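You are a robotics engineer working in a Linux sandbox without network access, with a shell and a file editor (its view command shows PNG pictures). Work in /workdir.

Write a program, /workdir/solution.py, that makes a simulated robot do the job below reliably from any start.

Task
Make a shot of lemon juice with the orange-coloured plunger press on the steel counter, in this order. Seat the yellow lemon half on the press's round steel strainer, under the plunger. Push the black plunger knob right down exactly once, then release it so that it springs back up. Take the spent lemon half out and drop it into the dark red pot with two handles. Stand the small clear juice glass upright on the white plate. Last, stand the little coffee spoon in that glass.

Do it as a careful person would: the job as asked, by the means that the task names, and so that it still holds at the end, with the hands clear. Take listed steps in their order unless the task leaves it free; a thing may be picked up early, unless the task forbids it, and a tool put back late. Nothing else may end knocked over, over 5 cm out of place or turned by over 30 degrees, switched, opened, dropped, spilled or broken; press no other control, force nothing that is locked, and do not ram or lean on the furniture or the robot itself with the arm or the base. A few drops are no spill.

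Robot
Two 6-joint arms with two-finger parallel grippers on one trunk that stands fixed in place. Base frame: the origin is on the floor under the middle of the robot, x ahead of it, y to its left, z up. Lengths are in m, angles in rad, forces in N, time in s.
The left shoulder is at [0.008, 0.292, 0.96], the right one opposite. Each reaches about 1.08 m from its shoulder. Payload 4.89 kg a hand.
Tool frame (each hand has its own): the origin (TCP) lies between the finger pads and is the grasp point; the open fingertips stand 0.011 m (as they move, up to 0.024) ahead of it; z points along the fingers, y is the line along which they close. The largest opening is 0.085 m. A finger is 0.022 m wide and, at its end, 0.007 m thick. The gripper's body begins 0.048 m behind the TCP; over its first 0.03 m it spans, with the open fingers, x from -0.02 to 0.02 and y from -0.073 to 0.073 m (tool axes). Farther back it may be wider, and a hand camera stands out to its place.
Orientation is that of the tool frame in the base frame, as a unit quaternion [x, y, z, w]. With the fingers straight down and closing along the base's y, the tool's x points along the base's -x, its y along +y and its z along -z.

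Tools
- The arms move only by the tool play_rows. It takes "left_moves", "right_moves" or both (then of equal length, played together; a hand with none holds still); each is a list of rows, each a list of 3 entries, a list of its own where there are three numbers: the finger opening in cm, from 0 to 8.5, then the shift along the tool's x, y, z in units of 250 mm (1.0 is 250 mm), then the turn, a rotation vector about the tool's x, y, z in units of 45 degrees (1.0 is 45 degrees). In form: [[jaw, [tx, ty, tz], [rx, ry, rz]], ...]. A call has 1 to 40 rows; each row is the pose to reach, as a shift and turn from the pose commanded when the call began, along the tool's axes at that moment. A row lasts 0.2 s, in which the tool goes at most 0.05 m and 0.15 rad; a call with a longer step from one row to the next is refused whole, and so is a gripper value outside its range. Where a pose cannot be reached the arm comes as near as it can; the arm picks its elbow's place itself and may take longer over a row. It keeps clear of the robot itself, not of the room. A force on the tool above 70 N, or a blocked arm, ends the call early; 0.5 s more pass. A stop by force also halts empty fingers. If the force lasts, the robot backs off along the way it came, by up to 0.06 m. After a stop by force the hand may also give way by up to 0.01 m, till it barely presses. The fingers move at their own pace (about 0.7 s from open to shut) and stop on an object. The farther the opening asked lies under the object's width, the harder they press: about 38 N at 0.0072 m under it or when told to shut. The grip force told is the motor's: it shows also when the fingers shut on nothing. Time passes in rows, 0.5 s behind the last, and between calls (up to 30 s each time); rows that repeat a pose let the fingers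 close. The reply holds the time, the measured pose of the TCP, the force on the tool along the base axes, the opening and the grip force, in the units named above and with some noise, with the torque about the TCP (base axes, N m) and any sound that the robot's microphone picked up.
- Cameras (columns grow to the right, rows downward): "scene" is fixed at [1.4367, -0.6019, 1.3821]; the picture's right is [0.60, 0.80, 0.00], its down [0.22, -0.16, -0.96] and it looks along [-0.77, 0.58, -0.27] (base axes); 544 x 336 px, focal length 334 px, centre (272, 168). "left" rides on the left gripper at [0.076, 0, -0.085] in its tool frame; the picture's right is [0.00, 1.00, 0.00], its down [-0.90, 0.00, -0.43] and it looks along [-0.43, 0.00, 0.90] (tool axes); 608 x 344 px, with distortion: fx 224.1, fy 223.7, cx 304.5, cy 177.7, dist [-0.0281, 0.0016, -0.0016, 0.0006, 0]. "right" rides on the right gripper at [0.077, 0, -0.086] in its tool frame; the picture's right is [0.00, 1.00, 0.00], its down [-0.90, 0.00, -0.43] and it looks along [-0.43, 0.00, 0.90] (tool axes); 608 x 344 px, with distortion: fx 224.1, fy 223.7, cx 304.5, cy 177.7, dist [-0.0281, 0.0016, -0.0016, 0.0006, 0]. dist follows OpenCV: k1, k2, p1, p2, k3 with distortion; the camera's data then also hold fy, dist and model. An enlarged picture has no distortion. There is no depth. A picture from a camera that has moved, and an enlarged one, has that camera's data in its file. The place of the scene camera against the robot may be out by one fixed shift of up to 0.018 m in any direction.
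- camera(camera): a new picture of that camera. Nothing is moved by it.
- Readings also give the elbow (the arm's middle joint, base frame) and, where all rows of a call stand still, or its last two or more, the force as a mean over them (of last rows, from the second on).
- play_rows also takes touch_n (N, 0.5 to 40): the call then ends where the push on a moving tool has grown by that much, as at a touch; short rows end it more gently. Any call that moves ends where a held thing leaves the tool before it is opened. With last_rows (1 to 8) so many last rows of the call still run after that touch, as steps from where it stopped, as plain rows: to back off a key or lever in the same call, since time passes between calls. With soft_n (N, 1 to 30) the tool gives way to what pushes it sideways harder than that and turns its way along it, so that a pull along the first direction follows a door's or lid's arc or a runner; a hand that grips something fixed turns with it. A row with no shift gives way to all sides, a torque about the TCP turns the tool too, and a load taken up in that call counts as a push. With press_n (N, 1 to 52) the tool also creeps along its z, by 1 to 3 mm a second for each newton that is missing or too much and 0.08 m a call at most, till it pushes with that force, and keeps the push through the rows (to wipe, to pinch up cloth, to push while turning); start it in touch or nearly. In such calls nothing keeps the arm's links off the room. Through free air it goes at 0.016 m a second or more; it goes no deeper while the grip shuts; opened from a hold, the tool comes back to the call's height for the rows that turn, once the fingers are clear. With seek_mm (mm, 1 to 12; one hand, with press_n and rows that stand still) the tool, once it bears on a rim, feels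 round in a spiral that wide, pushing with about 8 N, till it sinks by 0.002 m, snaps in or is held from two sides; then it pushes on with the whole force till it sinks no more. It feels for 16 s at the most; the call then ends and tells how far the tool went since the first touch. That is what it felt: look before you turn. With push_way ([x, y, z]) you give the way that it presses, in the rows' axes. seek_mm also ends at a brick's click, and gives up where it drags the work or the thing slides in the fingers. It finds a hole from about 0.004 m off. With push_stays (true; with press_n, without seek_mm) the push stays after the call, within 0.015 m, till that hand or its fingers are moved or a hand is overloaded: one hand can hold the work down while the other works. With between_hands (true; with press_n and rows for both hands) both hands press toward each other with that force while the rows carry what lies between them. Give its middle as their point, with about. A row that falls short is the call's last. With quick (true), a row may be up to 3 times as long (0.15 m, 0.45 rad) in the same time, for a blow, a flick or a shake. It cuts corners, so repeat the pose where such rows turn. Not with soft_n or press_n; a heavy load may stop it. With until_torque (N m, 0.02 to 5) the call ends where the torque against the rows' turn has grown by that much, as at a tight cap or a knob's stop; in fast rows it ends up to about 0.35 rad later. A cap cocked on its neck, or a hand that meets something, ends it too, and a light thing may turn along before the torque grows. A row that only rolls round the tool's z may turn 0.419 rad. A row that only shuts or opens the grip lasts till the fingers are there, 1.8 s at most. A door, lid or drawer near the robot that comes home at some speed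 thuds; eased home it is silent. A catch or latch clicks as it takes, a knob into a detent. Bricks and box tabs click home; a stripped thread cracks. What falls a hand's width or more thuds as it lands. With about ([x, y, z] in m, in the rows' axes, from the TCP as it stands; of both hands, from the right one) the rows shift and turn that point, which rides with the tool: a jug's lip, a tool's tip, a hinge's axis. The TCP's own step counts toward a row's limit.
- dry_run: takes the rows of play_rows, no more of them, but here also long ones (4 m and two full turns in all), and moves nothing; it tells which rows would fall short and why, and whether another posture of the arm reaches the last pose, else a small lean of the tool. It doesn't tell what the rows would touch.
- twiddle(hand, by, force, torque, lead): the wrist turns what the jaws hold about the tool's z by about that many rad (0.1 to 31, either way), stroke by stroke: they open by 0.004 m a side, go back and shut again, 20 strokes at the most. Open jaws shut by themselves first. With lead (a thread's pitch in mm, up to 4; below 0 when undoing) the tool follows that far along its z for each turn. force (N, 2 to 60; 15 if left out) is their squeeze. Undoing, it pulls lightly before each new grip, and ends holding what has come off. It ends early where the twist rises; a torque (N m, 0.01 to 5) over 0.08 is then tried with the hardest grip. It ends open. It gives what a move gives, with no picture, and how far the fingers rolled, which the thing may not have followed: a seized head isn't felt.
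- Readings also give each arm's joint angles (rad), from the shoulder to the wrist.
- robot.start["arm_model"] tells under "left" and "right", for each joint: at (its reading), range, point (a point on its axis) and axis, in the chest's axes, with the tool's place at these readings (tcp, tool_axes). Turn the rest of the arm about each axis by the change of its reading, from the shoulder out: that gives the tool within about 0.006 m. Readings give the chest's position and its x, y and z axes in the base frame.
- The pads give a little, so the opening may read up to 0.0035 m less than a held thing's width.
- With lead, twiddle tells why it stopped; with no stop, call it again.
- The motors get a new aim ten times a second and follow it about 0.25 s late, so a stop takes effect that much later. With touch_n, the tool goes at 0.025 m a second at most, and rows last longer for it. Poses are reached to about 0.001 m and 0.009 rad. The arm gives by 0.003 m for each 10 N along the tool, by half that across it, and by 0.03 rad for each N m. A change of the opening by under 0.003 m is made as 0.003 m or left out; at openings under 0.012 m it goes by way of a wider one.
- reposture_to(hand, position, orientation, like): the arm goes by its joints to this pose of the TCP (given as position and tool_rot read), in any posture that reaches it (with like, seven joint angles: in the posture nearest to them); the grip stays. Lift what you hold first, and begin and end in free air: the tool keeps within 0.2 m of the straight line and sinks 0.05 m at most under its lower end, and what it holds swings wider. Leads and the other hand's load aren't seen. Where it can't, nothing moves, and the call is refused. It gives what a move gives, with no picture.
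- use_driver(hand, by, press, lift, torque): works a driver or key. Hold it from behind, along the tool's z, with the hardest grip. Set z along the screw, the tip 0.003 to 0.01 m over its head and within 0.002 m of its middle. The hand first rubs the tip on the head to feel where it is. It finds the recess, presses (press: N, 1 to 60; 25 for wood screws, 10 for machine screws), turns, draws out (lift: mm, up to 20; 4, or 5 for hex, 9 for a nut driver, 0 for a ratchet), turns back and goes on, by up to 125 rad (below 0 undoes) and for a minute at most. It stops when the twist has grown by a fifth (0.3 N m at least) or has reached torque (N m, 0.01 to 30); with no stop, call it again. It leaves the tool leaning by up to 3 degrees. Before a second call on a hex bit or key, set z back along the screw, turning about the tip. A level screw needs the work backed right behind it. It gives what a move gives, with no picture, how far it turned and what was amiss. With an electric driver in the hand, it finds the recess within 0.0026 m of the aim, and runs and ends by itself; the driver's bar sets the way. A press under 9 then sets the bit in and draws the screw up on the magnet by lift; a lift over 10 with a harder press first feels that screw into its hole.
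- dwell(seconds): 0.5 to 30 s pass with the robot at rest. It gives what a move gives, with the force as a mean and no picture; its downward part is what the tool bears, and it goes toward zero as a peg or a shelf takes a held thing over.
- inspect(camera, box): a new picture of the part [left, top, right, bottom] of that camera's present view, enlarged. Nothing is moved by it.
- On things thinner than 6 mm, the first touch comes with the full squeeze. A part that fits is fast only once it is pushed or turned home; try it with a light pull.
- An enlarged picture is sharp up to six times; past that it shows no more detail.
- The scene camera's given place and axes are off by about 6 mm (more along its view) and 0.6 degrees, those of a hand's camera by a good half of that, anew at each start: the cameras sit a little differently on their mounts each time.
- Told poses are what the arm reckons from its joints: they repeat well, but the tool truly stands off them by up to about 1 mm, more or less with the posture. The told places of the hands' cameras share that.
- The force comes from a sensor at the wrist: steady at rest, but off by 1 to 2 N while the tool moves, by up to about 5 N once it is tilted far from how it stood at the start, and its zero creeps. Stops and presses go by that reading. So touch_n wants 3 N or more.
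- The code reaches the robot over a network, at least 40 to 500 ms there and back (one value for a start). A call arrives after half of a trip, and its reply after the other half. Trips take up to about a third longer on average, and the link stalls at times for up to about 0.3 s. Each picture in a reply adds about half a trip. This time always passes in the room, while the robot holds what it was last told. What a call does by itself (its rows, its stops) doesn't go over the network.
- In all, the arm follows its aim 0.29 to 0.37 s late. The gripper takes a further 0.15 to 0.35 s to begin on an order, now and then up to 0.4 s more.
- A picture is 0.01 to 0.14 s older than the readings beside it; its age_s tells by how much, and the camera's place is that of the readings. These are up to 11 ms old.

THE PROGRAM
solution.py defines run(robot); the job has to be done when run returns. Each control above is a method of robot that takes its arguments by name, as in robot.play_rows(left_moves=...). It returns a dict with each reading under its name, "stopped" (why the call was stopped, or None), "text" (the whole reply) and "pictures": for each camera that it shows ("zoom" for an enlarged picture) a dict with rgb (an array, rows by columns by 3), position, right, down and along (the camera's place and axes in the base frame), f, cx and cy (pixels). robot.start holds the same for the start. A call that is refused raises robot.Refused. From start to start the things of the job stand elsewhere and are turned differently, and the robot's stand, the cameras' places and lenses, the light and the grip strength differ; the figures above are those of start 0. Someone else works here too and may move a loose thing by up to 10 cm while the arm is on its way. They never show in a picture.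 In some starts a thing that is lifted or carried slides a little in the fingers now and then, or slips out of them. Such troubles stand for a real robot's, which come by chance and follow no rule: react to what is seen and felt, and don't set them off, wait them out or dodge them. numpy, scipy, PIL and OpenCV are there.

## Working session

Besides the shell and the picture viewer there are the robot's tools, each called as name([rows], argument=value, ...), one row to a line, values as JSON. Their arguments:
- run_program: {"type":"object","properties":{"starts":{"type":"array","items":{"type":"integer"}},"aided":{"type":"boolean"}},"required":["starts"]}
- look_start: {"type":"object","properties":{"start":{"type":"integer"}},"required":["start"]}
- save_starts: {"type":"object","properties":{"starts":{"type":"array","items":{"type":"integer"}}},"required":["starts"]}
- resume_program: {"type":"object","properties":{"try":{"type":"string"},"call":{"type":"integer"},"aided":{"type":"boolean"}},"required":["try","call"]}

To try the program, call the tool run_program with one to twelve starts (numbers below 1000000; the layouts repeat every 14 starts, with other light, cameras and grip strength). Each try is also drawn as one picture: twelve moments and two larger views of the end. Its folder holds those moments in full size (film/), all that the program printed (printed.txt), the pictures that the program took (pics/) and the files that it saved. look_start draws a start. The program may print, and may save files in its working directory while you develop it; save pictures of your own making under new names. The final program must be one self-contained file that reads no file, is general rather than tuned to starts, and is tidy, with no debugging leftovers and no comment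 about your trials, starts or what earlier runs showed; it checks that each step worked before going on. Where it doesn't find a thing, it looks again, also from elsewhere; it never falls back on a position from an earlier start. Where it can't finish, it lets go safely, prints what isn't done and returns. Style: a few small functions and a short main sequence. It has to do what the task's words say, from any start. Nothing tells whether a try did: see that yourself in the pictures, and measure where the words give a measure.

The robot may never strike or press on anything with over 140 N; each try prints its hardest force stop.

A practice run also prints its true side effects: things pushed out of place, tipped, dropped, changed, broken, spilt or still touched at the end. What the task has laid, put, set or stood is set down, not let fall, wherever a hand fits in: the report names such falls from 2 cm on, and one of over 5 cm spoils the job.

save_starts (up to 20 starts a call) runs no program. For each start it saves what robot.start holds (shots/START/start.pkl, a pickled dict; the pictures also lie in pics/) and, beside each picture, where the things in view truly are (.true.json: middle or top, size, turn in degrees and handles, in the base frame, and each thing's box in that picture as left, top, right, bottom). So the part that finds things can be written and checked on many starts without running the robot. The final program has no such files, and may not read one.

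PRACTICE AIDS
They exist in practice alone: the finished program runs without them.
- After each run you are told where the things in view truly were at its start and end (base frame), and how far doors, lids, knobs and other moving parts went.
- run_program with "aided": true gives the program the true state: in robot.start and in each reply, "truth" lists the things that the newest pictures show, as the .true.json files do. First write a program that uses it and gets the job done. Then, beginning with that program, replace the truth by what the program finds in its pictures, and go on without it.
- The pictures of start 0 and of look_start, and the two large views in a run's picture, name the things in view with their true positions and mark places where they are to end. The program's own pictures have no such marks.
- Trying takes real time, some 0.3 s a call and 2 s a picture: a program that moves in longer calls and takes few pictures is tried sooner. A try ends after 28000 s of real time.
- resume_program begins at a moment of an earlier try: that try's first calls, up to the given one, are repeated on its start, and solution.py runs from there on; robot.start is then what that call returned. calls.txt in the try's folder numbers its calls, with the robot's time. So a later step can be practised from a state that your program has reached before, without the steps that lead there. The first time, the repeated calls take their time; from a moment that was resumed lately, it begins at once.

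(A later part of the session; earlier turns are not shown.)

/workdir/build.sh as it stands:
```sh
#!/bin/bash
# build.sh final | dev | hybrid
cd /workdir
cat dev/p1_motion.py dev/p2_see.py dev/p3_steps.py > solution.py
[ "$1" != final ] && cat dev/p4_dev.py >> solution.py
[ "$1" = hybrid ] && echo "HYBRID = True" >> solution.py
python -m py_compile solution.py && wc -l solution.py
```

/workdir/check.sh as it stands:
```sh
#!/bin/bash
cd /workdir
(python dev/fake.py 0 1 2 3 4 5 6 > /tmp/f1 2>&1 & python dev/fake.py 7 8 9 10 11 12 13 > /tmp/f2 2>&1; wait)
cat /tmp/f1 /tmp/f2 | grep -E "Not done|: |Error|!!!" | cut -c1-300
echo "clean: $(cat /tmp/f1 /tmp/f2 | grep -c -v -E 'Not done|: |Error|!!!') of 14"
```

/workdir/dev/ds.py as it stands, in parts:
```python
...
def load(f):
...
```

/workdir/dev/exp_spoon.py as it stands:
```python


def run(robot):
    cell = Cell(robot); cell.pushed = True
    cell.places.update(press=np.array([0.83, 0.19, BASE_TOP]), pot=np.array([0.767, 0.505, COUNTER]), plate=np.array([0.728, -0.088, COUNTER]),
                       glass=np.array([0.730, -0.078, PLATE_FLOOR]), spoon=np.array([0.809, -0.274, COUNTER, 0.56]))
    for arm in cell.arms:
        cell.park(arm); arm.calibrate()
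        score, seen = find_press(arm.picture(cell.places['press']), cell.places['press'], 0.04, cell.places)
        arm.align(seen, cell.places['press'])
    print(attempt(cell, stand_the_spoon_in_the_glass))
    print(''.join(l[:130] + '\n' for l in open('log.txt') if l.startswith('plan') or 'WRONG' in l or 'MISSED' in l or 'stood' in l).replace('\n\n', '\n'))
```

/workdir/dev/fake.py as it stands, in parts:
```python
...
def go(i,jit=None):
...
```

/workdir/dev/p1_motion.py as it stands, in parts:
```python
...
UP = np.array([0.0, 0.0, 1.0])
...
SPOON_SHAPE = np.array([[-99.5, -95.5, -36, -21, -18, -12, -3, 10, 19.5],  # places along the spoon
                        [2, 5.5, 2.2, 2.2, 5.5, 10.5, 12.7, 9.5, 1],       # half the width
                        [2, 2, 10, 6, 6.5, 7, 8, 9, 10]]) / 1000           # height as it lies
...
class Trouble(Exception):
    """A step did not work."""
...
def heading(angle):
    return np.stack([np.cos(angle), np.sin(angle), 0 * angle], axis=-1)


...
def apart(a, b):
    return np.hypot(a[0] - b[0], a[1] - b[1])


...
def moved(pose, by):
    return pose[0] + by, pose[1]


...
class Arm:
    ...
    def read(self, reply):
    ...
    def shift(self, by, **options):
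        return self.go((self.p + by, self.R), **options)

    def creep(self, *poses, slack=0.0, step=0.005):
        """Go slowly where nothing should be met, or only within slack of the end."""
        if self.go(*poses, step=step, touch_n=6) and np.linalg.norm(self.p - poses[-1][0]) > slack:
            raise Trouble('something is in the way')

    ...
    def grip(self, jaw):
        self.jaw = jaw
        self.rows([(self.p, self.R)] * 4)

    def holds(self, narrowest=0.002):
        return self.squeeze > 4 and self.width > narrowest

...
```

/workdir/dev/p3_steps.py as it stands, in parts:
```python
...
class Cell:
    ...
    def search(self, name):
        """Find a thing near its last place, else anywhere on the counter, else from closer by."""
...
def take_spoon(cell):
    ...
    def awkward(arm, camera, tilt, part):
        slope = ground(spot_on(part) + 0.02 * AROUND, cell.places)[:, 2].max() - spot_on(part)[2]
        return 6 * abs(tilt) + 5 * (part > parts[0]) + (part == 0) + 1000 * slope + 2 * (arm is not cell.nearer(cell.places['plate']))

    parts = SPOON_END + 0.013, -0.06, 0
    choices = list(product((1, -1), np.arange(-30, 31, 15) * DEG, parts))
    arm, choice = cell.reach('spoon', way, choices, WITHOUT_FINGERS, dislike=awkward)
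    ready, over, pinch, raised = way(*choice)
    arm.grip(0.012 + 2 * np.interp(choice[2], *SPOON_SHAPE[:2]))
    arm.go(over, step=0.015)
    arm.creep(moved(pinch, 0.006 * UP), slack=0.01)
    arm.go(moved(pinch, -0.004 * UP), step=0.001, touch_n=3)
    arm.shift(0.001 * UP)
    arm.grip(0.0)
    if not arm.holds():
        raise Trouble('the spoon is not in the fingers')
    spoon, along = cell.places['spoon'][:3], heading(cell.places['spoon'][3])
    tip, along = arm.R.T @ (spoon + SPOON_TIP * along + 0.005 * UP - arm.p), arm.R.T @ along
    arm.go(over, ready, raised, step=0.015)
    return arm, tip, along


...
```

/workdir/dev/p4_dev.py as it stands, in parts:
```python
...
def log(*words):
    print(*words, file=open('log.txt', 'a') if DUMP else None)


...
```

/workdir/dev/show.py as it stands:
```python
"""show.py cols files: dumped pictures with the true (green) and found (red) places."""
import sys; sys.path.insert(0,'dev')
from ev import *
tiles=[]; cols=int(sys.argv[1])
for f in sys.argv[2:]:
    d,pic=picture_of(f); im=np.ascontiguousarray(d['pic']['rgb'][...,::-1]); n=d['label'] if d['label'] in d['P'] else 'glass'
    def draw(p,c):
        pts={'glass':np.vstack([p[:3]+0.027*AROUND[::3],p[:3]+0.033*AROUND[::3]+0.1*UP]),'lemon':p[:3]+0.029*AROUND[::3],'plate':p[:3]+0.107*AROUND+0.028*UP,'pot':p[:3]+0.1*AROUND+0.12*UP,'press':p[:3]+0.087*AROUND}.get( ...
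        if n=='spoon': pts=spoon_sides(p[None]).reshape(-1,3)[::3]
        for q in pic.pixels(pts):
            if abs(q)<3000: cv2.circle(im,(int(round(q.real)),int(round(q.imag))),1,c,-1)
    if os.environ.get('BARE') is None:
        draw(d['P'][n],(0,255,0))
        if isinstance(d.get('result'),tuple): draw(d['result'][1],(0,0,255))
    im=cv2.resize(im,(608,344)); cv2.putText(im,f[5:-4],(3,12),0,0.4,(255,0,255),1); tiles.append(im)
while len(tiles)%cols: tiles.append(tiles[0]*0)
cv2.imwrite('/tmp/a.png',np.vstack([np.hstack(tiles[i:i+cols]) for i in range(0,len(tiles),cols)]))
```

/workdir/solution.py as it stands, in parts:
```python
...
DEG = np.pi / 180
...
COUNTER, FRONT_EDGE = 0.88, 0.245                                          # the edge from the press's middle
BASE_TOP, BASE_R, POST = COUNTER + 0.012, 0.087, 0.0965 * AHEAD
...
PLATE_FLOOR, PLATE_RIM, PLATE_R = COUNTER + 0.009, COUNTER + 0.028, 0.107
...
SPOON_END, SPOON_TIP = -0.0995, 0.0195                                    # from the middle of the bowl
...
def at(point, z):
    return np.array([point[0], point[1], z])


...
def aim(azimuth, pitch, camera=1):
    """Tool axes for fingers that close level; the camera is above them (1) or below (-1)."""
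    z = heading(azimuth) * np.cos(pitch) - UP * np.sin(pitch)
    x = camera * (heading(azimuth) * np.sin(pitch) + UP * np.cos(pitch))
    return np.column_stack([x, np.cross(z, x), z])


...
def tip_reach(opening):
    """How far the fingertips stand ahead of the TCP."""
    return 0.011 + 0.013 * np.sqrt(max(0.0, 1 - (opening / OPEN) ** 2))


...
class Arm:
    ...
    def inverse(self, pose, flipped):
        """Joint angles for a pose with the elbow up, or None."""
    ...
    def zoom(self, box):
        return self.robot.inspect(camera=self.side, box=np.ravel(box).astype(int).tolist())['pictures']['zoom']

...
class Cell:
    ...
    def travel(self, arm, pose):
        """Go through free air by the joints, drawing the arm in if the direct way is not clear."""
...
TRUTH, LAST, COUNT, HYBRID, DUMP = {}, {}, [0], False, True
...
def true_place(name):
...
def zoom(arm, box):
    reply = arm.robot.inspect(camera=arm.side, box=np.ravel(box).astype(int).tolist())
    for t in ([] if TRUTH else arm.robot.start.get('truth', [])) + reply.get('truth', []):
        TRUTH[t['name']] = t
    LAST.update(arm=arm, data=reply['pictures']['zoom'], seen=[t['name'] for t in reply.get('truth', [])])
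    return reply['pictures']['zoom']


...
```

```bash
cd /workdir && grep -n "" runs/034_start74/log.txt | awk '/plan right False \[57\]/{f=1} f' | grep -E "spoon|plan|touch_n': [36]|g=[1-9]|left the|w=0.0 |w=0.000" | grep -v " l p=" | cut -c1-175 | head -70
```

```text
57:plan right False [57] gaps 0.039 0.073
58:  t=537.2 r p=[0.6978 0.1037 1.0307] err=[-0.5  0.5 -0.4] F=[ 1.6 -0.5 -0.2] w=0.0088 g=38.5   
59:  t=539.7 r p=[0.6606 0.1692 1.0206] err=[ 0.4 -0.3  0.2] F=[ 1.5 -1.1 -0.1] w=0.0084 g=39.0   
60:  t=540.6 r p=[0.6604 0.1694 1.0206] err=[ 0.2 -0.1  0.2] F=[ 0.9 -0.2 -0.1] w=0.0084 g=39.1   
61:  t=545.7 r p=[0.6604 0.1693 0.935 ] err=[ 0.1 -0.2 -0.3] F=[ 0.7 -0.2  0.5] w=0.0084 g=38.7 {'touch_n': 3}  
62:  t=548.4 r p=[0.6601 0.1695 0.9053] err=[-0.1 -0.   4.9] F=[-0.3 -0.4  1.1] w=0.0084 g=39.0 {'touch_n': 3} stopped in row 9 (right hand): the force on the tool changed by 
67:plan left True [-10  15 -25] gaps 0.016 0.086
98:plan right False [-57   0  -5] gaps 0.043 0.078
108:PIC 25 spoon r rng=0.24 score=1.23 at=[0.66  0.222 0.88  1.472] err=[-1.4 -1.3  0. ]  
111:  t=654.6 r p=[0.651  0.1355 0.9089] err=[-0.  -0.1 -0.7] F=[ 1.1 -1.2  0.4] w=0.022 g=0.0 {'touch_n': 6}  
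112:  t=656.0 r p=[0.6513 0.1356 0.9087] err=[ 0.3 -0.   9.1] F=[ 1.1 -1.3 -0.1] w=0.022 g=0.1 {'touch_n': 3} stopped in row 4 (right hand): the force on the tool changed by a
114:  t=659.0 r p=[0.6514 0.1358 0.9097] err=[0.1 0.  0.1] F=[ 1.5 -1.1 -0.3] w=0.0 g=29.4   
129:PIC 31 spoon l rng=0.58 score=1.38 at=[0.653 0.232 0.88  1.641] err=[-7.8  9.3  0. ]  
131:plan right False [-57   0  -5] gaps 0.054 0.089
137:PIC 34 spoon r rng=0.25 score=1.16 at=[0.66  0.222 0.88  1.461] err=[-0.7 -1.1  0. ]  
140:  t=715.1 r p=[0.6512 0.1358 0.9103] err=[ 0.4 -0.1  0.7] F=[ 1.  -1.5 -0.1] w=0.022 g=0.0 {'touch_n': 6}  
141:  t=716.8 r p=[0.651  0.1356 0.907 ] err=[ 0.2 -0.3  7.4] F=[ 0.4 -0.4  0.7] w=0.022 g=0.1 {'touch_n': 3} stopped in row 6 (right hand): the force on the tool changed by a
143:  t=719.8 r p=[0.6509 0.1363 0.908 ] err=[-0.5  0.6  0. ] F=[ 0.6 -1.1 -0.4] w=0.0084 g=38.8   
144:  t=721.1 r p=[0.6444 0.13   0.9509] err=[ 16.4  15.5 -92.7] F=[ 0.6 -0.6 -0.6] w=0.0 g=31.6  stopped in row 5 (right hand): the held thing left the tool; the commanded po
159:PIC 40 spoon l rng=0.58 score=1.34 at=[0.654 0.231 0.88  1.489] err=[-5.6  9.7  0. ]  
161:plan right False [-57   0  -5] gaps 0.055 0.089
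167:PIC 43 spoon r rng=0.25 score=1.22 at=[0.659 0.222 0.88  1.338] err=[-0.1  0.5  0. ]  
170:  t=776.5 r p=[0.639  0.1374 0.9093] err=[-0.5 -0.8 -0.3] F=[ 0.1 -1.5  0.5] w=0.0217 g=0.0 {'touch_n': 6}  
171:  t=777.9 r p=[0.6398 0.1382 0.9093] err=[0.3 0.  9.7] F=[ 0.4 -1.2  0.8] w=0.0217 g=0.0 {'touch_n': 3} stopped in row 4 (right hand): the force on the tool changed by as 
173:  t=780.7 r p=[0.6397 0.1383 0.9102] err=[0. 0. 0.] F=[ 0.7 -1.5  0.2] w=0.0 g=31.3   
188:PIC 49 spoon l rng=0.58 score=1.40 at=[0.654 0.232 0.88  1.553] err=[-5.9 10.3  0. ]  
190:plan right False [-57   0  -5] gaps 0.067 0.099
196:PIC 52 spoon r rng=0.25 score=1.25 at=[0.657 0.22  0.88  1.443] err=[-2.6 -2.   0. ]  
199:  t=836.7 r p=[0.6459 0.1346 0.9108] err=[0.1 0.5 1.2] F=[ 0.8 -0.6  0.8] w=0.022 g=0.1 {'touch_n': 6}  
200:  t=839.5 r p=[0.646  0.1347 0.9045] err=[0.2 0.6 4.9] F=[ 0.5 -1.1  0.3] w=0.022 g=0.1 {'touch_n': 3} stopped in row 11 (right hand): the force on the tool changed by as 
202:  t=842.3 r p=[0.6458 0.1344 0.9055] err=[-0.1  0.   0. ] F=[ 0.9 -1.4 -0.6] w=0.0105 g=38.9   
203:  t=845.4 r p=[0.6268 0.1162 1.0436] err=[ 0.1  0.2 -0. ] F=[ 1.1 -1.  -1.1] w=0.0105 g=38.9   
204:plan right False [0] gaps 0.018 0.063
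205:  t=848.2 r p=[0.7251 0.0735 1.0512] err=[-32.1  96.2 -55.1] F=[ 0.9 -0.2 -2.4] w=0.0 g=30.3  stopped in row 11 (right hand): the held thing left the tool; the commanded p
219:PIC 58 spoon l rng=0.65 score=1.54 at=[0.702 0.136 0.88  2.717] err=[-5.2  4.8  1. ] tilt 179 
221:plan right False [57  0  0] gaps 0.022 0.041
227:PIC 61 spoon r rng=0.19 score=1.35 at=[0.703 0.134 0.88  2.693] err=[-4.7  2.9  1. ] tilt 179 
230:  t=902.2 r p=[0.7027 0.1334 0.9093] err=[ 0.1 -0.7 -0.3] F=[ 1.1 -1.   0.5] w=0.0364 g=0.0 {'touch_n': 6}  
231:  t=905.0 r p=[0.7027 0.1345 0.9033] err=[0.1 0.4 3.7] F=[ 1.3 -1.   0.6] w=0.0364 g=0.2 {'touch_n': 3} stopped in row 10 (right hand): the force on the tool changed by as
233:  t=908.0 r p=[0.7027 0.1345 0.9046] err=[0.  0.  0.1] F=[ 1.8 -1.  -0.3] w=0.0248 g=38.7   
234:  t=911.4 r p=[0.6514 0.0895 1.0437] err=[0.7 0.2 0.1] F=[ 1.6 -0.3 -0.9] w=0.0248 g=39.1   
235:plan right False [-57] gaps 0.042 0.077
236:  t=916.0 r p=[0.6587 0.15   1.019 ] err=[-0.6  0.1 -0.6] F=[ 0.7 -1.1 -0.9] w=0.0245 g=38.9   
237:  t=917.0 r p=[0.6598 0.1499 1.0197] err=[0.5 0.  0.1] F=[ 0.8 -0.9 -0.8] w=0.0245 g=38.9   
238:  t=922.1 r p=[0.6594 0.1499 0.9341] err=[-0.   0.  -0.4] F=[ 1.2 -0.1 -1. ] w=0.0245 g=38.5 {'touch_n': 3}  
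239:  t=924.7 r p=[0.6594 0.1502 0.9044] err=[0.1 0.3 4.8] F=[ 1.5 -1.2  0.4] w=0.0245 g=38.9 {'touch_n': 3} stopped in row 9 (right hand): the force on the tool changed by as
256:PIC 67 spoon l rng=0.62 score=1.68 at=[ 0.657  0.158  0.88  -1.652] err=[-2.5  4.5  1. ] tilt 179 
258:plan right False [57  0 -5] gaps 0.047 0.09
264:PIC 70 spoon r rng=0.17 score=1.47 at=[ 0.66   0.154  0.88  -1.699] err=[-0.1  0.9  1. ] tilt 179 
267:  t=986.6 r p=[0.6685 0.2376 0.9111] err=[-0.1 -0.   0.1] F=[ 1.1  0.3 -0.8] w=0.022 g=0.0 {'touch_n': 6}  
268:  t=988.6 r p=[0.6684 0.2377 0.9067] err=[-0.2  0.1  5.7] F=[1.8 0.1 0.2] w=0.022 g=0.1 {'touch_n': 3} stopped in row 7 (right hand): the force on the tool changed by as m
270:  t=991.6 r p=[0.6684 0.2373 0.9076] err=[0. 0. 0.] F=[ 1.6  0.1 -0.9] w=0.0112 g=38.5   
271:  t=995.2 r p=[0.6011 0.1645 1.0445] err=[ 0.4  0.2 -0.5] F=[ 1.5  0.1 -1.9] w=0.0112 g=39.1   
272:plan right False [20] gaps 0.018 0.041
273:  t=1000.4 r p=[ 0.745  -0.0458  1.1201] err=[-1.5 -0.7 -0.2] F=[ 0.8  1.2 -3.2] w=0.0112 g=39.3   
274:  t=1001.7 r p=[ 0.7292 -0.0847  1.1401] err=[ 0.5  0.1 -0.1] F=[ 1.3  1.4 -3.5] w=0.0112 g=38.9   
275:  t=1002.6 r p=[ 0.7293 -0.0845  1.1401] err=[ 0.6  0.3 -0.1] F=[ 1.4  1.6 -3.4] w=0.0112 g=38.5   
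276:  t=1003.5 r p=[ 0.7285 -0.0851  1.1402] err=[-0.2 -0.3 -0. ] F=[ 1.9  1.9 -3.1] w=0.0112 g=39.2   
278:  t=1005.1 r p=[ 0.7285 -0.085   1.1401] err=[-0.2 -0.2 -0.1] F=[ 1.8  2.1 -3.2] w=0.0112 g=39.0   
279:  t=1006.4 r p=[ 0.7289 -0.0844  1.1007] err=[0.2 0.4 0.5] F=[ 0.9  1.2 -2.6] w=0.0112 g=39.3   
280:  t=1011.6 r p=[ 0.7248 -0.0864  1.0347] err=[-0.2 -0.3 -0.3] F=[ 1.5  1.  -2.3] w=0.0112 g=38.6 {'touch_n': 3}  
281:  t=1014.8 r p=[ 0.7238 -0.0867  1.0042] err=[0.7 0.2 2. ] F=[ 1.6  0.9 -1.9] w=0.0112 g=39.1 {'touch_n': 3} stopped in row 11 (right hand): the force on the tool changed 
```

```bash
cd /workdir && python - <<'E'
import sys; sys.path.insert(0,'dev')
from ev import *
for n in (25,34,43,52,61,70):
    d=load(glob.glob(f'runs/034_start74/{n:03d}_*.pkl')[0]); print(n, d['result'][1].round(3), d['P']['spoon'].round(3))
E
BARE=1 python dev/show.py 3 runs/034_start74/0{25,43,52}_*.pkl && cp /tmp/a.png /tmp/b.png && python dev/show.py 3 runs/034_start74/0{25,43,52}_*.pkl && python -c "
import cv2,numpy as np
cv2.imwrite('/tmp/a.png',np.vstack([cv2.imread('/tmp/b.png'),cv2.imread('/tmp/a.png')]))"
```

```text
25 [0.66  0.222 0.88  1.472] [0.661 0.223 0.88  1.571]
34 [0.66  0.222 0.88  1.461] [0.661 0.223 0.88  1.571]
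43 [0.659 0.222 0.88  1.338] [0.659 0.222 0.88  1.484]
52 [0.657 0.22  0.88  1.443] [0.659 0.222 0.88  1.484]
61 [0.703 0.134 0.88  2.693] [0.707 0.131 0.879 2.67 ]
70 [ 0.66   0.154  0.88  -1.699] [ 0.66   0.153  0.879 -1.676]
```

View /tmp/a.png

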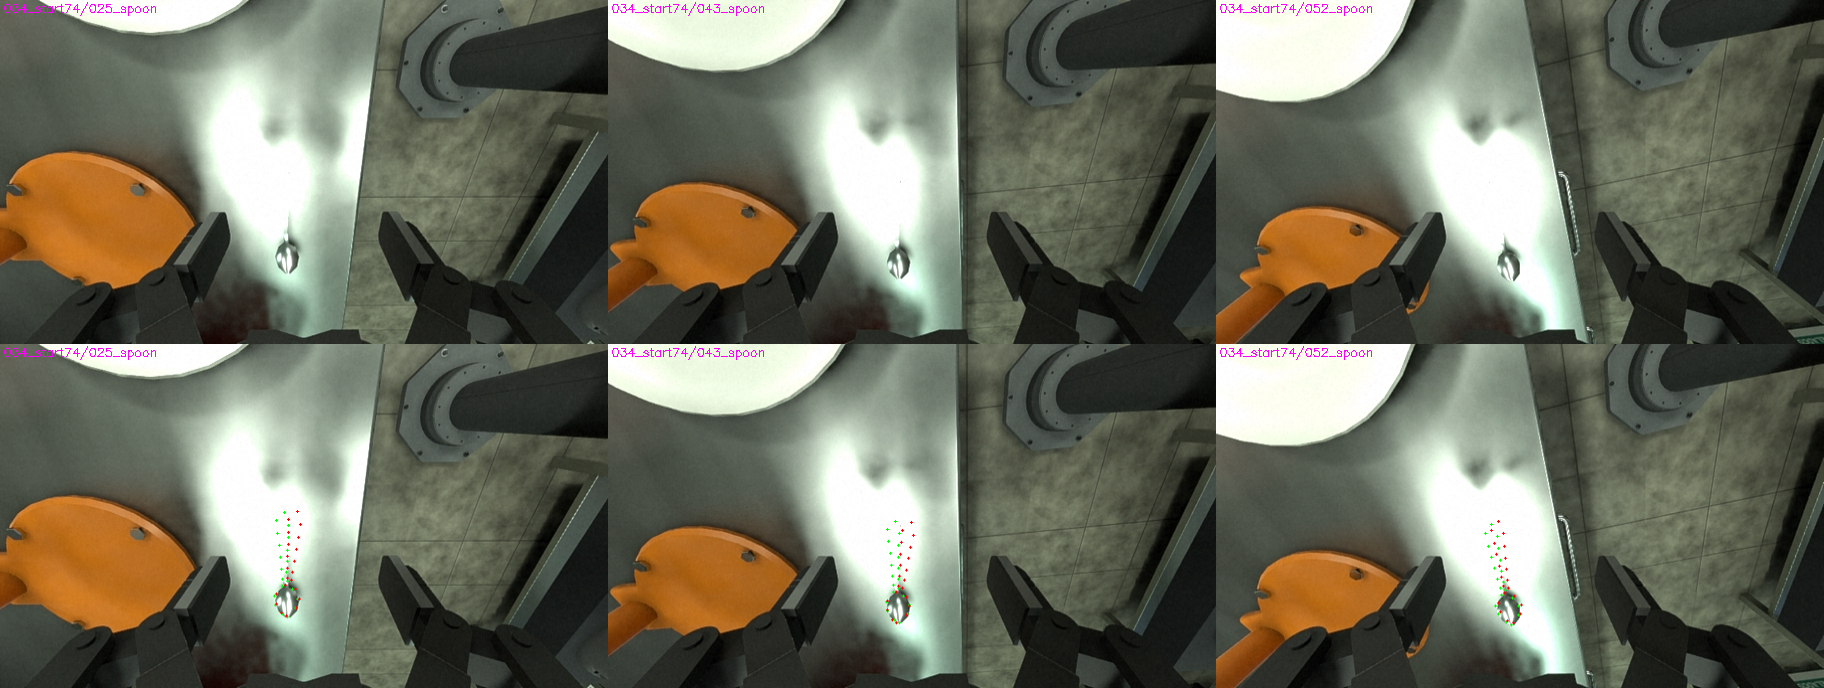

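```bash
cd /workdir && python - <<'E'
import sys,re; sys.path.insert(0,'dev')
from ev import *
out=[]
for f in sorted(glob.glob('runs/02[1-5]*/*_spoon.pkl')):
    d=load(f); s,p=d['result']; t=d['P']['spoon']
    if s>1 and np.linalg.norm(d['p']-t[:3])<0.25 and apart(p,t)<0.02:
        e=(p[:3]-0.0865*heading(p[3]))-(t[:3]-0.0865*heading(t[3])); out.append((round(1000*e@heading(t[3]+np.pi/2),1),round(1000*e@heading(t[3]),1),round(s,2)))
print(len(out),sorted(out,key=lambda o:-abs(o[0]))[:12])
errs=[]
for f in sorted(glob.glob('runs/02[1-5]*/log.txt')):
    L=open(f).read().split('== stand_the_spoon')[-1].split('\n')
    for i,l in enumerate(L):
        if "'touch_n': 3" in l and re.search(r'w=0\.0(2[1-9]|3)',l) and 'g=0' in l:
            errs.append((float(re.search(r'err=\[(.*?)\]',l).group(1).split()[2]), re.search(r'w=(\S+)',L[i+2]).group(1)))
print(sorted(errs))
E
```

```text
58 [(np.float64(-91.0), np.float64(108.4), np.float64(1.08)), (np.float64(36.8), np.float64(-3.5), np.float64(1.09)), (np.float64(-3.1), np.float64(-1.0), np.float64(1.43)), (np.float64(-2.5), np.float64(2.7), np.float64(1.03)), (np.float64(2.5), np.float64(1.9), np.float64(1.38)), (np.float64(-2.4), np.float64(-1.3), np.float64(1.27)), (np.float64(-2.4), np.float64(-2.6), np.float64(1.25)), (np.float64(2.3), np.float64(-0.1), np.float64(1.35)), (np.float64(2.2), np.float64(-1.4), np.float64(1.08)), (np.float64(2.1), np.float64(2.0), np.float64(1.44)), (np.float64(-2.0), np.float64(-2.1), np.float64(1.34)), (np.float64(-1.9), np.float64(-3.4), np.float64(1.1))]
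[(3.4, '0.0108'), (3.6, '0.0106'), (3.7, '0.0'), (3.7, '0.0105'), (3.7, '0.0106'), (3.8, '0.0'), (3.8, '0.01'), (3.8, '0.0104'), (4.0, '0.0109'), (4.1, '0.0105'), (4.2, '0.0105'), (4.3, '0.0103'), (4.3, '0.0104'), (4.3, '0.0105'), (4.3, '0.0105'), (4.3, '0.0105'), (4.4, '0.0104'), (4.4, '0.0105'), (4.4, '0.0105'), (4.5, '0.0088'), (4.5, '0.0103'), (4.5, '0.0104'), (4.5, '0.0104'), (4.5, '0.0104'), (4.5, '0.0104'), (4.5, '0.0109'), (4.6, '0.01'), (4.6, '0.0104'), (4.6, '0.0108'), (4.6, '0.0109'), (4.7, '0.01'), (4.7, '0.0104'), (4.7, '0.0105'), (4.7, '0.0106'), (4.8, '0.0105'), (4.8, '0.0109'), (4.9, '0.0103'), (4.9, '0.0104'), (4.9, '0.0104'), (5.0, '0.0103'), (5.0, '0.0103'), (5.0, '0.0103'), (5.1, '0.0103'), (5.1, '0.0103'), (5.1, '0.0104'), (5.1, '0.0108'), (5.2, '0.0'), (5.3, '0.0092'), (5.3, '0.0109'), (5.4, '0.0103'), (5.4, '0.0104'), (5.6, '0.0105'), (5.7, '0.0104'), (5.8, '0.0104'), (5.9, '0.0092'), (13.1, '0.0'), (16.1, '0.0')]
```

```bash
cd /workdir && python - <<'E'
p='dev/p3_steps.py'; s=open(p).read()
old=s[s.index("    arm.grip(0.012 + 2 * np.interp"):s.index("    if not arm.holds():\n        raise Trouble('the spoon is not in the fingers')")]
new='''    width = 2 * np.interp(choice[2], *SPOON_SHAPE[:2])
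    arm.grip(width + 0.03)
    arm.go(over, step=0.015)
    arm.creep(moved(pinch, 0.006 * UP), slack=0.01)
    for jaw in (width + 0.008, 0.0):
        arm.go(moved(pinch, -0.004 * UP), step=0.001, touch_n=3)
        arm.shift(0.001 * UP)
        arm.grip(jaw)
'''
s=s.replace(old,new); open(p,'w').write(s)
E
./check.sh; sed -n 128,150p runs/034_start74/calls.txt | tr '\n' ';'; head -3 runs/034_start74/calls.txt; grep -n -E " (6[34][0-9])\." runs/034_start74/calls.txt | tr '\n' ';'; sed -n 92,100p runs/034_start74/log.txt | cut -c1-100
```

```text
clean: 14 of 14
128 224.1 s play_rows;129 225.0 s play_rows;130 225.0 s inspect;131 227.1 s play_rows;132 227.2 s inspect;133 229.4 s play_rows;134 229.5 s inspect;135 230.6 s inspect;136 230.8 s inspect;137 231.2 s inspect;138 233.4 s play_rows;139 233.6 s inspect;140 235.8 s play_rows;141 235.9 s inspect;142 242.5 s play_rows;143 245.4 s play_rows;144 246.4 s play_rows;145 246.4 s inspect;146 246.9 s inspect;147 249.0 s play_rows;148 251.5 s play_rows;149 253.4 s play_rows;150 255.5 s play_rows;1 5.3 s play_rows
2 9.2 s play_rows
3 10.1 s play_rows
324:324 630.0 s play_rows;325:325 630.9 s play_rows;326:326 634.5 s reposture_to;327:327 639.8 s play_rows;328:328 644.9 s play_rows;329:329 646.0 s play_rows;330:330 646.9 s play_rows;331:331 647.0 s inspect;332:332 647.4 s inspect;  t=609.6 l p=[ 0.7218 -0.0828  0.9992] err=[0.4 0.6 0.2] F=[-2.5  5.2 -3.3] w=0.0598 g=38.8   
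  t=614.7 l p=[ 0.7219 -0.084   0.9561] err=[ 0.4 -0.7 -0.6] F=[-2.6  5.4 -2.8] w=0.0598 g=38.7 {'to
  t=616.0 l p=[ 0.721  -0.0835  0.9556] err=[-0.4 -0.1  8.6] F=[-2.4  4.7 -0.7] w=0.0598 g=38.6 {'to
  t=618.0 l p=[ 0.721  -0.0834  0.9556] err=[0.  0.1 0. ] F=[-2.6  5.  -1.1] w=0.0851 g=0.0   
  t=619.9 l p=[ 0.6558 -0.0373  0.9603] err=[-0.1  0.2  0.3] F=[-1.8  4.7 -1.3] w=0.0851 g=0.1   
PIC 23 glass l rng=0.23 score=2.92 at=[ 0.723 -0.088  0.889] err=[-5.1  1.4  0. ]  
plan right False [-57   0  -5] gaps 0.043 0.078
  t=626.0 l p=[0.6186 0.2822 1.2031] err=[ 0.8 -1.5  0.5] F=[-1.6  4.4 -1.1] w=0.0851 g=0.0   
  t=629.1 l p=[0.5006 0.3499 1.3006] err=[ 0.6 -0.1  0.6] F=[-1.7  4.9 -1.1] w=0.0851 g=0.0   
```

```bash
cd /workdir && sed -i 's/spoon=np.array(\[0.809, -0.274, COUNTER, 0.56\])/spoon=np.array([0.66, 0.222, COUNTER, 1.57])/' dev/exp_spoon.py && ./build.sh dev && cat dev/exp_spoon.py >> solution.py && python -m py_compile solution.py
```

```text
1163 solution.py
```

resume_program(try="034_start74", call=326, aided=true)

```text
start 74: the program ran to its end; ended at 916 s after 141 calls; force stops 0; side effects: none; picture: runs/035_start74/film.png
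truly, at the start (base frame, m): lemon half middle [0.711, -0.045, 0.902], turned 117.0 degrees; citrus press strainer top [0.83, 0.19, 1.034], turned 90.0 degrees; citrus press plunger middle [0.83, 0.19, 1.193], slid to -0.0 (shut 0.0, open 0.086); enamel pot middle [0.771, 0.507, 0.94], turned -55.0 degrees; small glass middle [0.787, 0.182, 0.942], turned -18.0 degrees; serving platter middle [0.729, -0.081, 0.894], turned 117.0 degrees; coffee spoon middle [0.776, -0.296, 0.885], turned 32.0 degrees
truly, at the end (base frame, m): lemon half middle [0.802, 0.526, 0.898], turned 157.0 degrees; citrus press strainer top [0.83, 0.19, 1.034], turned 90.0 degrees; citrus press plunger middle [0.83, 0.19, 1.193], slid to -0.0 (shut 0.0, open 0.086); enamel pot middle [0.771, 0.507, 0.94], turned -55.0 degrees; small glass middle [0.728, -0.088, 0.939], turned -64.0 degrees; serving platter middle [0.729, -0.081, 0.894], turned 117.0 degrees; coffee spoon middle [0.734, -0.084, 0.95], turned -151.0 degrees
truly, parts that move: citrus press plunger slides from 0 (shut) to 86 (open) mm: -0 at the start, -0 to -0 on the way, -0 at the end; napkin drawer slides from 0 (shut) to 400 (open) mm: 0 at the start, 0 to 0 on the way, 0 at the end; brava sauce pump head slides from 0 (shut) to 30 (open) mm: -0 at the start, -0 to -0 on the way, -0 at the end; alioli pump head slides from 0 (shut) to 30 (open) mm: -0 at the start, -0 to -0 on the way, -0 at the end; heat lamp switch turns from -30 (shut) to 30 (open) degrees: -30 at the start, -30 to -30 on the way, -30 at the end
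stand the spoon in the glass: stopped in row 6 (right hand): the held thing left the tool
stand the spoon in the glass: stopped in row 6 (right hand): the held thing left the tool
stand the spoon in the glass: stopped in row 9 (right hand): the held thing left the tool
True
PIC 8 stood l 0.12092437926579432
PIC 9 stood l 0.4752919258952541
plan right False [-57   0  -5] gaps 0.046 0.081
PIC 17 stood l 0.1413710954914453
PIC 18 stood l 0.5383878256640825
plan right False [-57   0  -5] gaps 0.053 0.088
PIC 26 stood l 0.1004776060799927
PIC 27 stood l 0.6271298516459466
plan right False [-57   0  -5] gaps 0.066 0.099
plan right False [-10] gaps 0.018 0.061
PIC 35 stood l 0.08327572482701143
PIC 36 stood l 0.629002489652548
plan right False [ 57 -15  -5] gaps 0.028 0.066
plan right False [20] gaps 0.002 0.006
PIC 43 stood l 0.8519095034294508
PIC 44 stood l 0.6308200674040383
```

```bash
cd /workdir; grep -n "" runs/035_start74/log.txt | grep -E "spoon|plan|touch_n': [36]|g=[1-9]|left the|w=0.019|w=0.018" | grep -v " l p=" | cut -c1-150 | head -52; BARE=1 python dev/show.py 3 runs/035_start74/0{09,27,44}_*.pkl
```

```text
8:== stand_the_spoon_in_the_glass
16:PIC 10 spoon l rng=0.58 score=1.35 at=[0.655 0.238 0.88  1.576] err=[-6.4 10.   0. ]  
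18:plan right False [-57   0  -5] gaps 0.046 0.081
24:PIC 13 spoon r rng=0.24 score=1.23 at=[0.661 0.228 0.88  1.454] err=[-0.1 -0.3  0. ]  
27:  t=670.2 r p=[0.6507 0.1417 0.9093] err=[-0.1 -0.1 -0.3] F=[ 0.9 -0.6 -1.1] w=0.0399 g=0.0 {'touch_n': 6}  
28:  t=672.6 r p=[0.6508 0.1417 0.9027] err=[ 0.  -0.1  3.1] F=[ 1.1 -0.6  0. ] w=0.0403 g=0.1 {'touch_n': 3} stopped in row 9 (right hand): the force
30:  t=675.6 r p=[0.6511 0.1419 0.9046] err=[0.3 0.3 0.6] F=[ 1.3 -0.7  1.2] w=0.0185 g=0.4   
31:  t=676.9 r p=[0.6511 0.1418 0.9046] err=[0.3 0.  5. ] F=[ 1.  -0.6  0.7] w=0.0178 g=0.0 {'touch_n': 3} stopped in row 3 (right hand): the force on
33:  t=679.7 r p=[0.6509 0.1419 0.9059] err=[-0.1  0.   0.1] F=[ 0.6 -0.9 -0.4] w=0.0105 g=38.8   
34:  t=681.4 r p=[0.6336 0.1259 0.962 ] err=[  8.4   8.4 -81.6] F=[ 0.8 -0.3 -1. ] w=0.0 g=29.3  stopped in row 6 (right hand): the held thing left th
49:PIC 19 spoon l rng=0.58 score=1.37 at=[0.651 0.228 0.88  1.466] err=[-6.5 10.3  0. ]  
51:plan right False [-57   0  -5] gaps 0.053 0.088
57:PIC 22 spoon r rng=0.24 score=1.31 at=[0.658 0.217 0.88  1.379] err=[-0.  -0.7  0. ]  
60:  t=737.2 r p=[0.6413 0.1317 0.9096] err=[-0.1 -0.  -0. ] F=[ 0.4 -1.  -0.2] w=0.0399 g=0.0 {'touch_n': 6}  
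61:  t=739.8 r p=[0.6413 0.1314 0.903 ] err=[-0.1 -0.3  3.4] F=[ 0.2 -0.8  0.3] w=0.0399 g=0.0 {'touch_n': 3} stopped in row 10 (right hand): the forc
64:  t=744.0 r p=[0.6415 0.1316 0.9046] err=[ 0.1 -0.1  5. ] F=[ 1.  -1.4  0.2] w=0.0178 g=0.1 {'touch_n': 3} stopped in row 3 (right hand): the force
66:  t=747.0 r p=[0.6416 0.1315 0.9056] err=[0. 0. 0.] F=[ 0.3 -1.  -0.8] w=0.0101 g=39.1   
67:  t=748.6 r p=[0.6264 0.1173 0.9602] err=[  0.6   0.4 -83.4] F=[ 1.1 -0.9 -0.6] w=0.0 g=31.2  stopped in row 6 (right hand): the held thing left th
82:PIC 28 spoon l rng=0.58 score=1.31 at=[0.647 0.219 0.88  1.402] err=[-6.5 10.1  0. ]  
84:plan right False [-57   0  -5] gaps 0.066 0.099
89:PIC 31 spoon r rng=0.24 score=1.29 at=[0.653 0.208 0.88  1.187] err=[-0.2 -0.4  0. ]  
92:  t=802.1 r p=[0.6202 0.1276 0.9092] err=[-0.5 -0.4 -0.4] F=[ 0.4 -0.7  0.1] w=0.0399 g=0.1 {'touch_n': 6}  
93:  t=804.6 r p=[0.6208 0.1279 0.903 ] err=[ 0.1 -0.1  3.4] F=[ 1.5 -1.4  0.2] w=0.0399 g=0.1 {'touch_n': 3} stopped in row 10 (right hand): the forc
96:  t=809.0 r p=[0.6209 0.128  0.9049] err=[0.2 0.  5.3] F=[ 1.  -1.2  0.6] w=0.0178 g=0.4 {'touch_n': 3} stopped in row 4 (right hand): the force on
98:  t=812.0 r p=[0.621  0.128  0.9055] err=[0.  0.1 0. ] F=[ 0.8 -1.2 -0.7] w=0.0105 g=38.9   
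99:  t=815.1 r p=[0.617  0.1254 1.0438] err=[-0.8  0.2  0.2] F=[ 1.  -1.2 -1.5] w=0.0105 g=38.7   
100:plan right False [-10] gaps 0.018 0.061
101:  t=817.6 r p=[0.7066 0.0885 1.0482] err=[-50.3 107.2 -56.3] F=[ 0.6 -1.  -1.5] w=0.0 g=31.6  stopped in row 9 (right hand): the held thing left t
115:PIC 37 spoon l rng=0.65 score=1.38 at=[ 0.66   0.093  0.88  -2.449] err=[-3.5  6.7  1. ] tilt 179 
117:plan right False [ 57 -15  -5] gaps 0.028 0.066
122:PIC 40 spoon r rng=0.15 score=1.19 at=[ 0.664  0.087  0.88  -2.455] err=[-0.3  1.4  1. ] tilt 179 
125:  t=869.4 r p=[0.7255 0.1382 0.9117] err=[ 0.1  0.3 -0.4] F=[ 1.8 -0.6 -1.4] w=0.0403 g=0.1 {'touch_n': 6}  
126:  t=871.8 r p=[0.7247 0.1377 0.9052] err=[-0.7 -0.2  3.1] F=[ 1.  -0.6 -1.2] w=0.0403 g=0.0 {'touch_n': 3} stopped in row 9 (right hand): the forc
128:  t=874.8 r p=[0.7256 0.1374 0.9067] err=[ 0.9 -0.3  0.6] F=[1.1 0.8 0.5] w=0.0185 g=0.3   
129:  t=876.2 r p=[0.7255 0.1372 0.9067] err=[ 0.1 -0.7  4.6] F=[ 1.9 -0.6 -0.7] w=0.0185 g=0.1 {'touch_n': 3} stopped in row 4 (right hand): the forc
130:  t=877.1 r p=[0.7255 0.1372 0.9077] err=[0. 0. 0.] F=[ 1.6 -0.5 -1.9] w=0.0185 g=0.0   
131:  t=879.0 r p=[0.7254 0.1372 0.9077] err=[-0.1  0.   0. ] F=[ 1.3 -0.3 -2.3] w=0.0112 g=38.3   
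132:  t=882.5 r p=[0.6532 0.0772 1.0459] err=[ 0.6  0.3 -0.2] F=[ 1.5  0.2 -1.7] w=0.0112 g=38.8   
133:plan right False [20] gaps 0.002 0.006
134:  t=887.1 r p=[ 0.7269 -0.0951  1.1359] err=[ 0.2 -0.  -0.4] F=[ 0.6  1.6 -3. ] w=0.0109 g=38.6   
135:  t=888.0 r p=[ 0.7272 -0.096   1.1358] err=[ 0.5 -0.9 -0.5] F=[ 1.   1.3 -3.7] w=0.0109 g=39.1   
136:  t=889.0 r p=[ 0.7266 -0.0948  1.1367] err=[-0.1  0.3  0.4] F=[ 0.8  1.1 -3.7] w=0.0109 g=38.9   
138:  t=890.5 r p=[ 0.7265 -0.0949  1.1369] err=[-0.2  0.2  0.6] F=[ 0.9  1.1 -3.1] w=0.0109 g=39.0   
139:  t=891.8 r p=[ 0.7271 -0.0948  1.0957] err=[ 0.4  0.3 -0.6] F=[ 0.9  1.1 -3. ] w=0.0109 g=39.1   
140:  t=896.9 r p=[ 0.7226 -0.097   1.0307] err=[-0.5 -0.7 -0. ] F=[ 0.7  1.3 -2.1] w=0.0109 g=38.7 {'touch_n': 3}  
141:  t=899.9 r p=[ 0.7216 -0.0969  1.0027] err=[0.5 0.2 4.4] F=[ 0.7  0.8 -2.6] w=0.0109 g=38.9 {'touch_n': 3} stopped in row 11 (right hand): the fo
```

View /tmp/a.png

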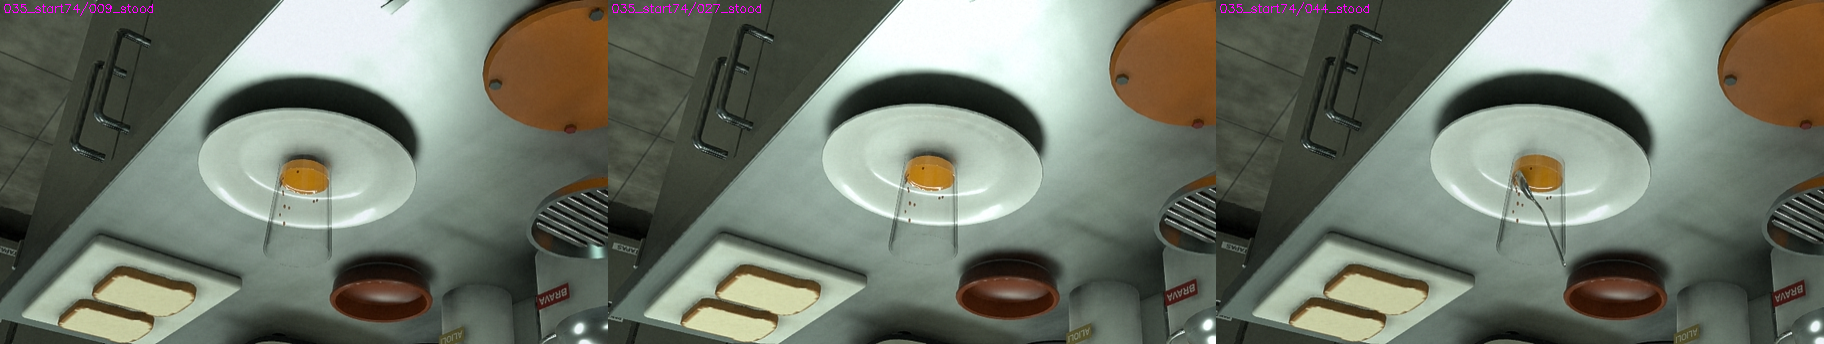

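```bash
cd /workdir && cat > dev/exp_spoon2.py <<'E'


def run(robot):
    cell = Cell(robot); cell.pushed = True
    cell.places.update(press=np.array([0.83, 0.19, BASE_TOP]), pot=np.array([0.767, 0.505, COUNTER]), plate=np.array([0.728, -0.081, COUNTER]),
                       glass=np.array([0.728, -0.088, PLATE_FLOOR]))
    arm = cell.arms[0]
    def spoon():
        for a in cell.arms:
            a.zoom([0, 0, 608, 344])
            if 'coffee spoon' in LAST['seen']: break
        return true_place('spoon')
    for part, lift in ((-0.045, 0.001), (-0.072, 0.0), (SPOON_END + 0.013, 0.0), (-0.072, 0.0), (SPOON_END + 0.013, 0.001)):
        s = spoon(); R = aim(s[3], 90 * DEG, -1)
        if arm.inverse((s[:3] + 0.1 * UP, R), False) is None: R = aim(s[3], 90 * DEG, 1)
        pinch = at(s[:3] + part * heading(s[3]), COUNTER + tip_reach(0.02)), R
        arm.jaw = 0.025
        cell.travel(arm, moved(pinch, 0.05 * UP))
        arm.go(moved(pinch, 0.005 * UP), step=0.01)
        arm.go(moved(pinch, -0.004 * UP), step=0.001, touch_n=3)
        if lift: arm.shift(lift * UP)
        arm.grip(0.0)
        print('part', part, 'lift', lift, 'z', arm.p[2].round(4), 'w', arm.width, 'F', arm.force.round(1), 'tilt', TRUTH['coffee spoon'].get('tilt'))
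        try:
            for k in range(7):
                arm.go(moved(pinch, (0.1 if k % 2 else 0.05) * UP + [0, -0.08 * (k % 2), 0]), step=0.01)
                spoon(); t = TRUTH['coffee spoon']
                print('   ', (1000 * (t['centre'] - arm.p)).round(1), t.get('tilt'), t['yaw'], arm.width)
            arm.go(moved(pinch, 0.01 * UP)); arm.go(moved(pinch, -0.004 * UP), step=0.002, touch_n=3)
        except Trouble as t:
            print('   ', k, t)
        arm.grip(0.03); arm.shift(0.05 * UP)
E
./build.sh dev && cat dev/exp_spoon2.py >> solution.py && python -m py_compile solution.py
```

```text
1163 solution.py
```

resume_program(try="034_start74", call=326, aided=true)

```text
start 74: the program ran to its end; ended at 816 s after 120 calls; force stops 0; side effects: none; picture: runs/036_start74/film.png
truly, at the start (base frame, m): lemon half middle [0.711, -0.045, 0.902], turned 117.0 degrees; citrus press strainer top [0.83, 0.19, 1.034], turned 90.0 degrees; citrus press plunger middle [0.83, 0.19, 1.193], slid to -0.0 (shut 0.0, open 0.086); enamel pot middle [0.771, 0.507, 0.94], turned -55.0 degrees; small glass middle [0.787, 0.182, 0.942], turned -18.0 degrees; serving platter middle [0.729, -0.081, 0.894], turned 117.0 degrees; coffee spoon middle [0.776, -0.296, 0.885], turned 32.0 degrees
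truly, at the end (base frame, m): citrus press strainer top [0.83, 0.19, 1.034], turned 90.0 degrees; citrus press plunger middle [0.83, 0.19, 1.193], slid to -0.0 (shut 0.0, open 0.086); enamel pot middle [0.771, 0.507, 0.94], turned -55.0 degrees; small glass middle [0.728, -0.088, 0.939], turned -64.0 degrees; serving platter middle [0.729, -0.081, 0.894], turned 117.0 degrees; coffee spoon middle [0.688, 0.089, 0.885], turned 71.0 degrees; napkin drawer middle [0.756, 0.259, 0.695], slid to 0.0 (shut 0.0, open 0.4); clay dish middle [0.97, -0.271, 0.896], turned 90.0 degrees
truly, parts that move: citrus press plunger slides from 0 (shut) to 86 (open) mm: -0 at the start, -0 to -0 on the way, -0 at the end; brava sauce pump head slides from 0 (shut) to 30 (open) mm: -0 at the start, -0 to -0 on the way, -0 at the end; napkin drawer slides from 0 (shut) to 400 (open) mm: 0 at the start, 0 to 0 on the way, 0 at the end
part -0.045 lift 0.001 z 0.9057 w 0.008 F [ 0.6 -0.8  0.1] tilt 0
    [  0.7   5.3 -20.5] 1 90.0 0.008
    [  0.3   5.2 -21. ] 1 90.0 0.008
    [  0.8   5.7 -20.7] 1 90.0 0.008
    [  0.4   4.7 -20.7] 0 90.0 0.008
    [  0.3   5.  -20.9] 0 90.0 0.008
    [  1.    4.8 -20.2] 0 90.0 0.008
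    [  0.6   5.5 -20.3] 0 90.0 0.008
part -0.072 lift 0.0 z 0.9047 w 0.0101 F [ 0.9 -0.7  1.2] tilt 0
    [  0.   31.7 -20.4] 1 91.0 0.0101
    [  0.1  31.2 -20.1] 1 91.0 0.0101
    [  0.2  31.7 -20.7] 0 91.0 0.0101
    [ -0.3  31.  -20.6] 1 91.0 0.0101
    [  0.3  32.  -19.9] 0 91.0 0.0101
    [  0.4  31.8 -19.6] 0 91.0 0.0101
    [  0.4  31.6 -19.9] 1 91.0 0.0101
part -0.08650000000000001 lift 0.0 z 0.9046 w 0.0109 F [ 1.  -0.7  0.8] tilt 0
    [  0.6  46.7 -20.1] 0 90.0 0.0109
    [  0.1  46.9 -19.5] 1 90.0 0.0109
    [  0.9  46.9 -19.6] 1 90.0 0.0109
    [ -0.3  45.8 -20. ] 1 90.0 0.0109
    [  0.5  46.6 -20. ] 0 90.0 0.0109
    5 stopped in row 9 (right hand): the held thing left the tool
part -0.072 lift 0.0 z 0.9048 w 0.0101 F [ 0.9 -0.6  0.6] tilt 179
    [ 11.1  30.2 -19.4] 179 71.0 0.0101
    [ 10.9  31.1 -20. ] 178 72.0 0.0101
    [ 11.5  30.4 -19.6] 179 72.0 0.0101
    [ 11.5  30.4 -19.8] 179 72.0 0.0101
    [ 11.   31.  -19.6] 179 72.0 0.0101
    [ 11.   30.6 -20.6] 178 72.0 0.0101
    [ 11.4  30.3 -19.2] 179 72.0 0.0101
part -0.08650000000000001 lift 0.001 z 0.9055 w 0.0109 F [ 1.2 -0.3 -0.2] tilt 179
    [ 15.4  44.2 -20.1] 179 72.0 0.0109
    [ 15.6  44.1 -20. ] 179 72.0 0.0109
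    [ 15.2  43.9 -20.1] 179 72.0 0.0109
    [ 14.5  42.2 -22.5] 177 72.0 0.0109
    [ 15.2  41.8 -21.7] 177 71.0 0.0109
    [ 14.6  42.1 -22. ] 177 71.0 0.0109
    [ 15.3  42.5 -22. ] 177 71.0 0.0109
```

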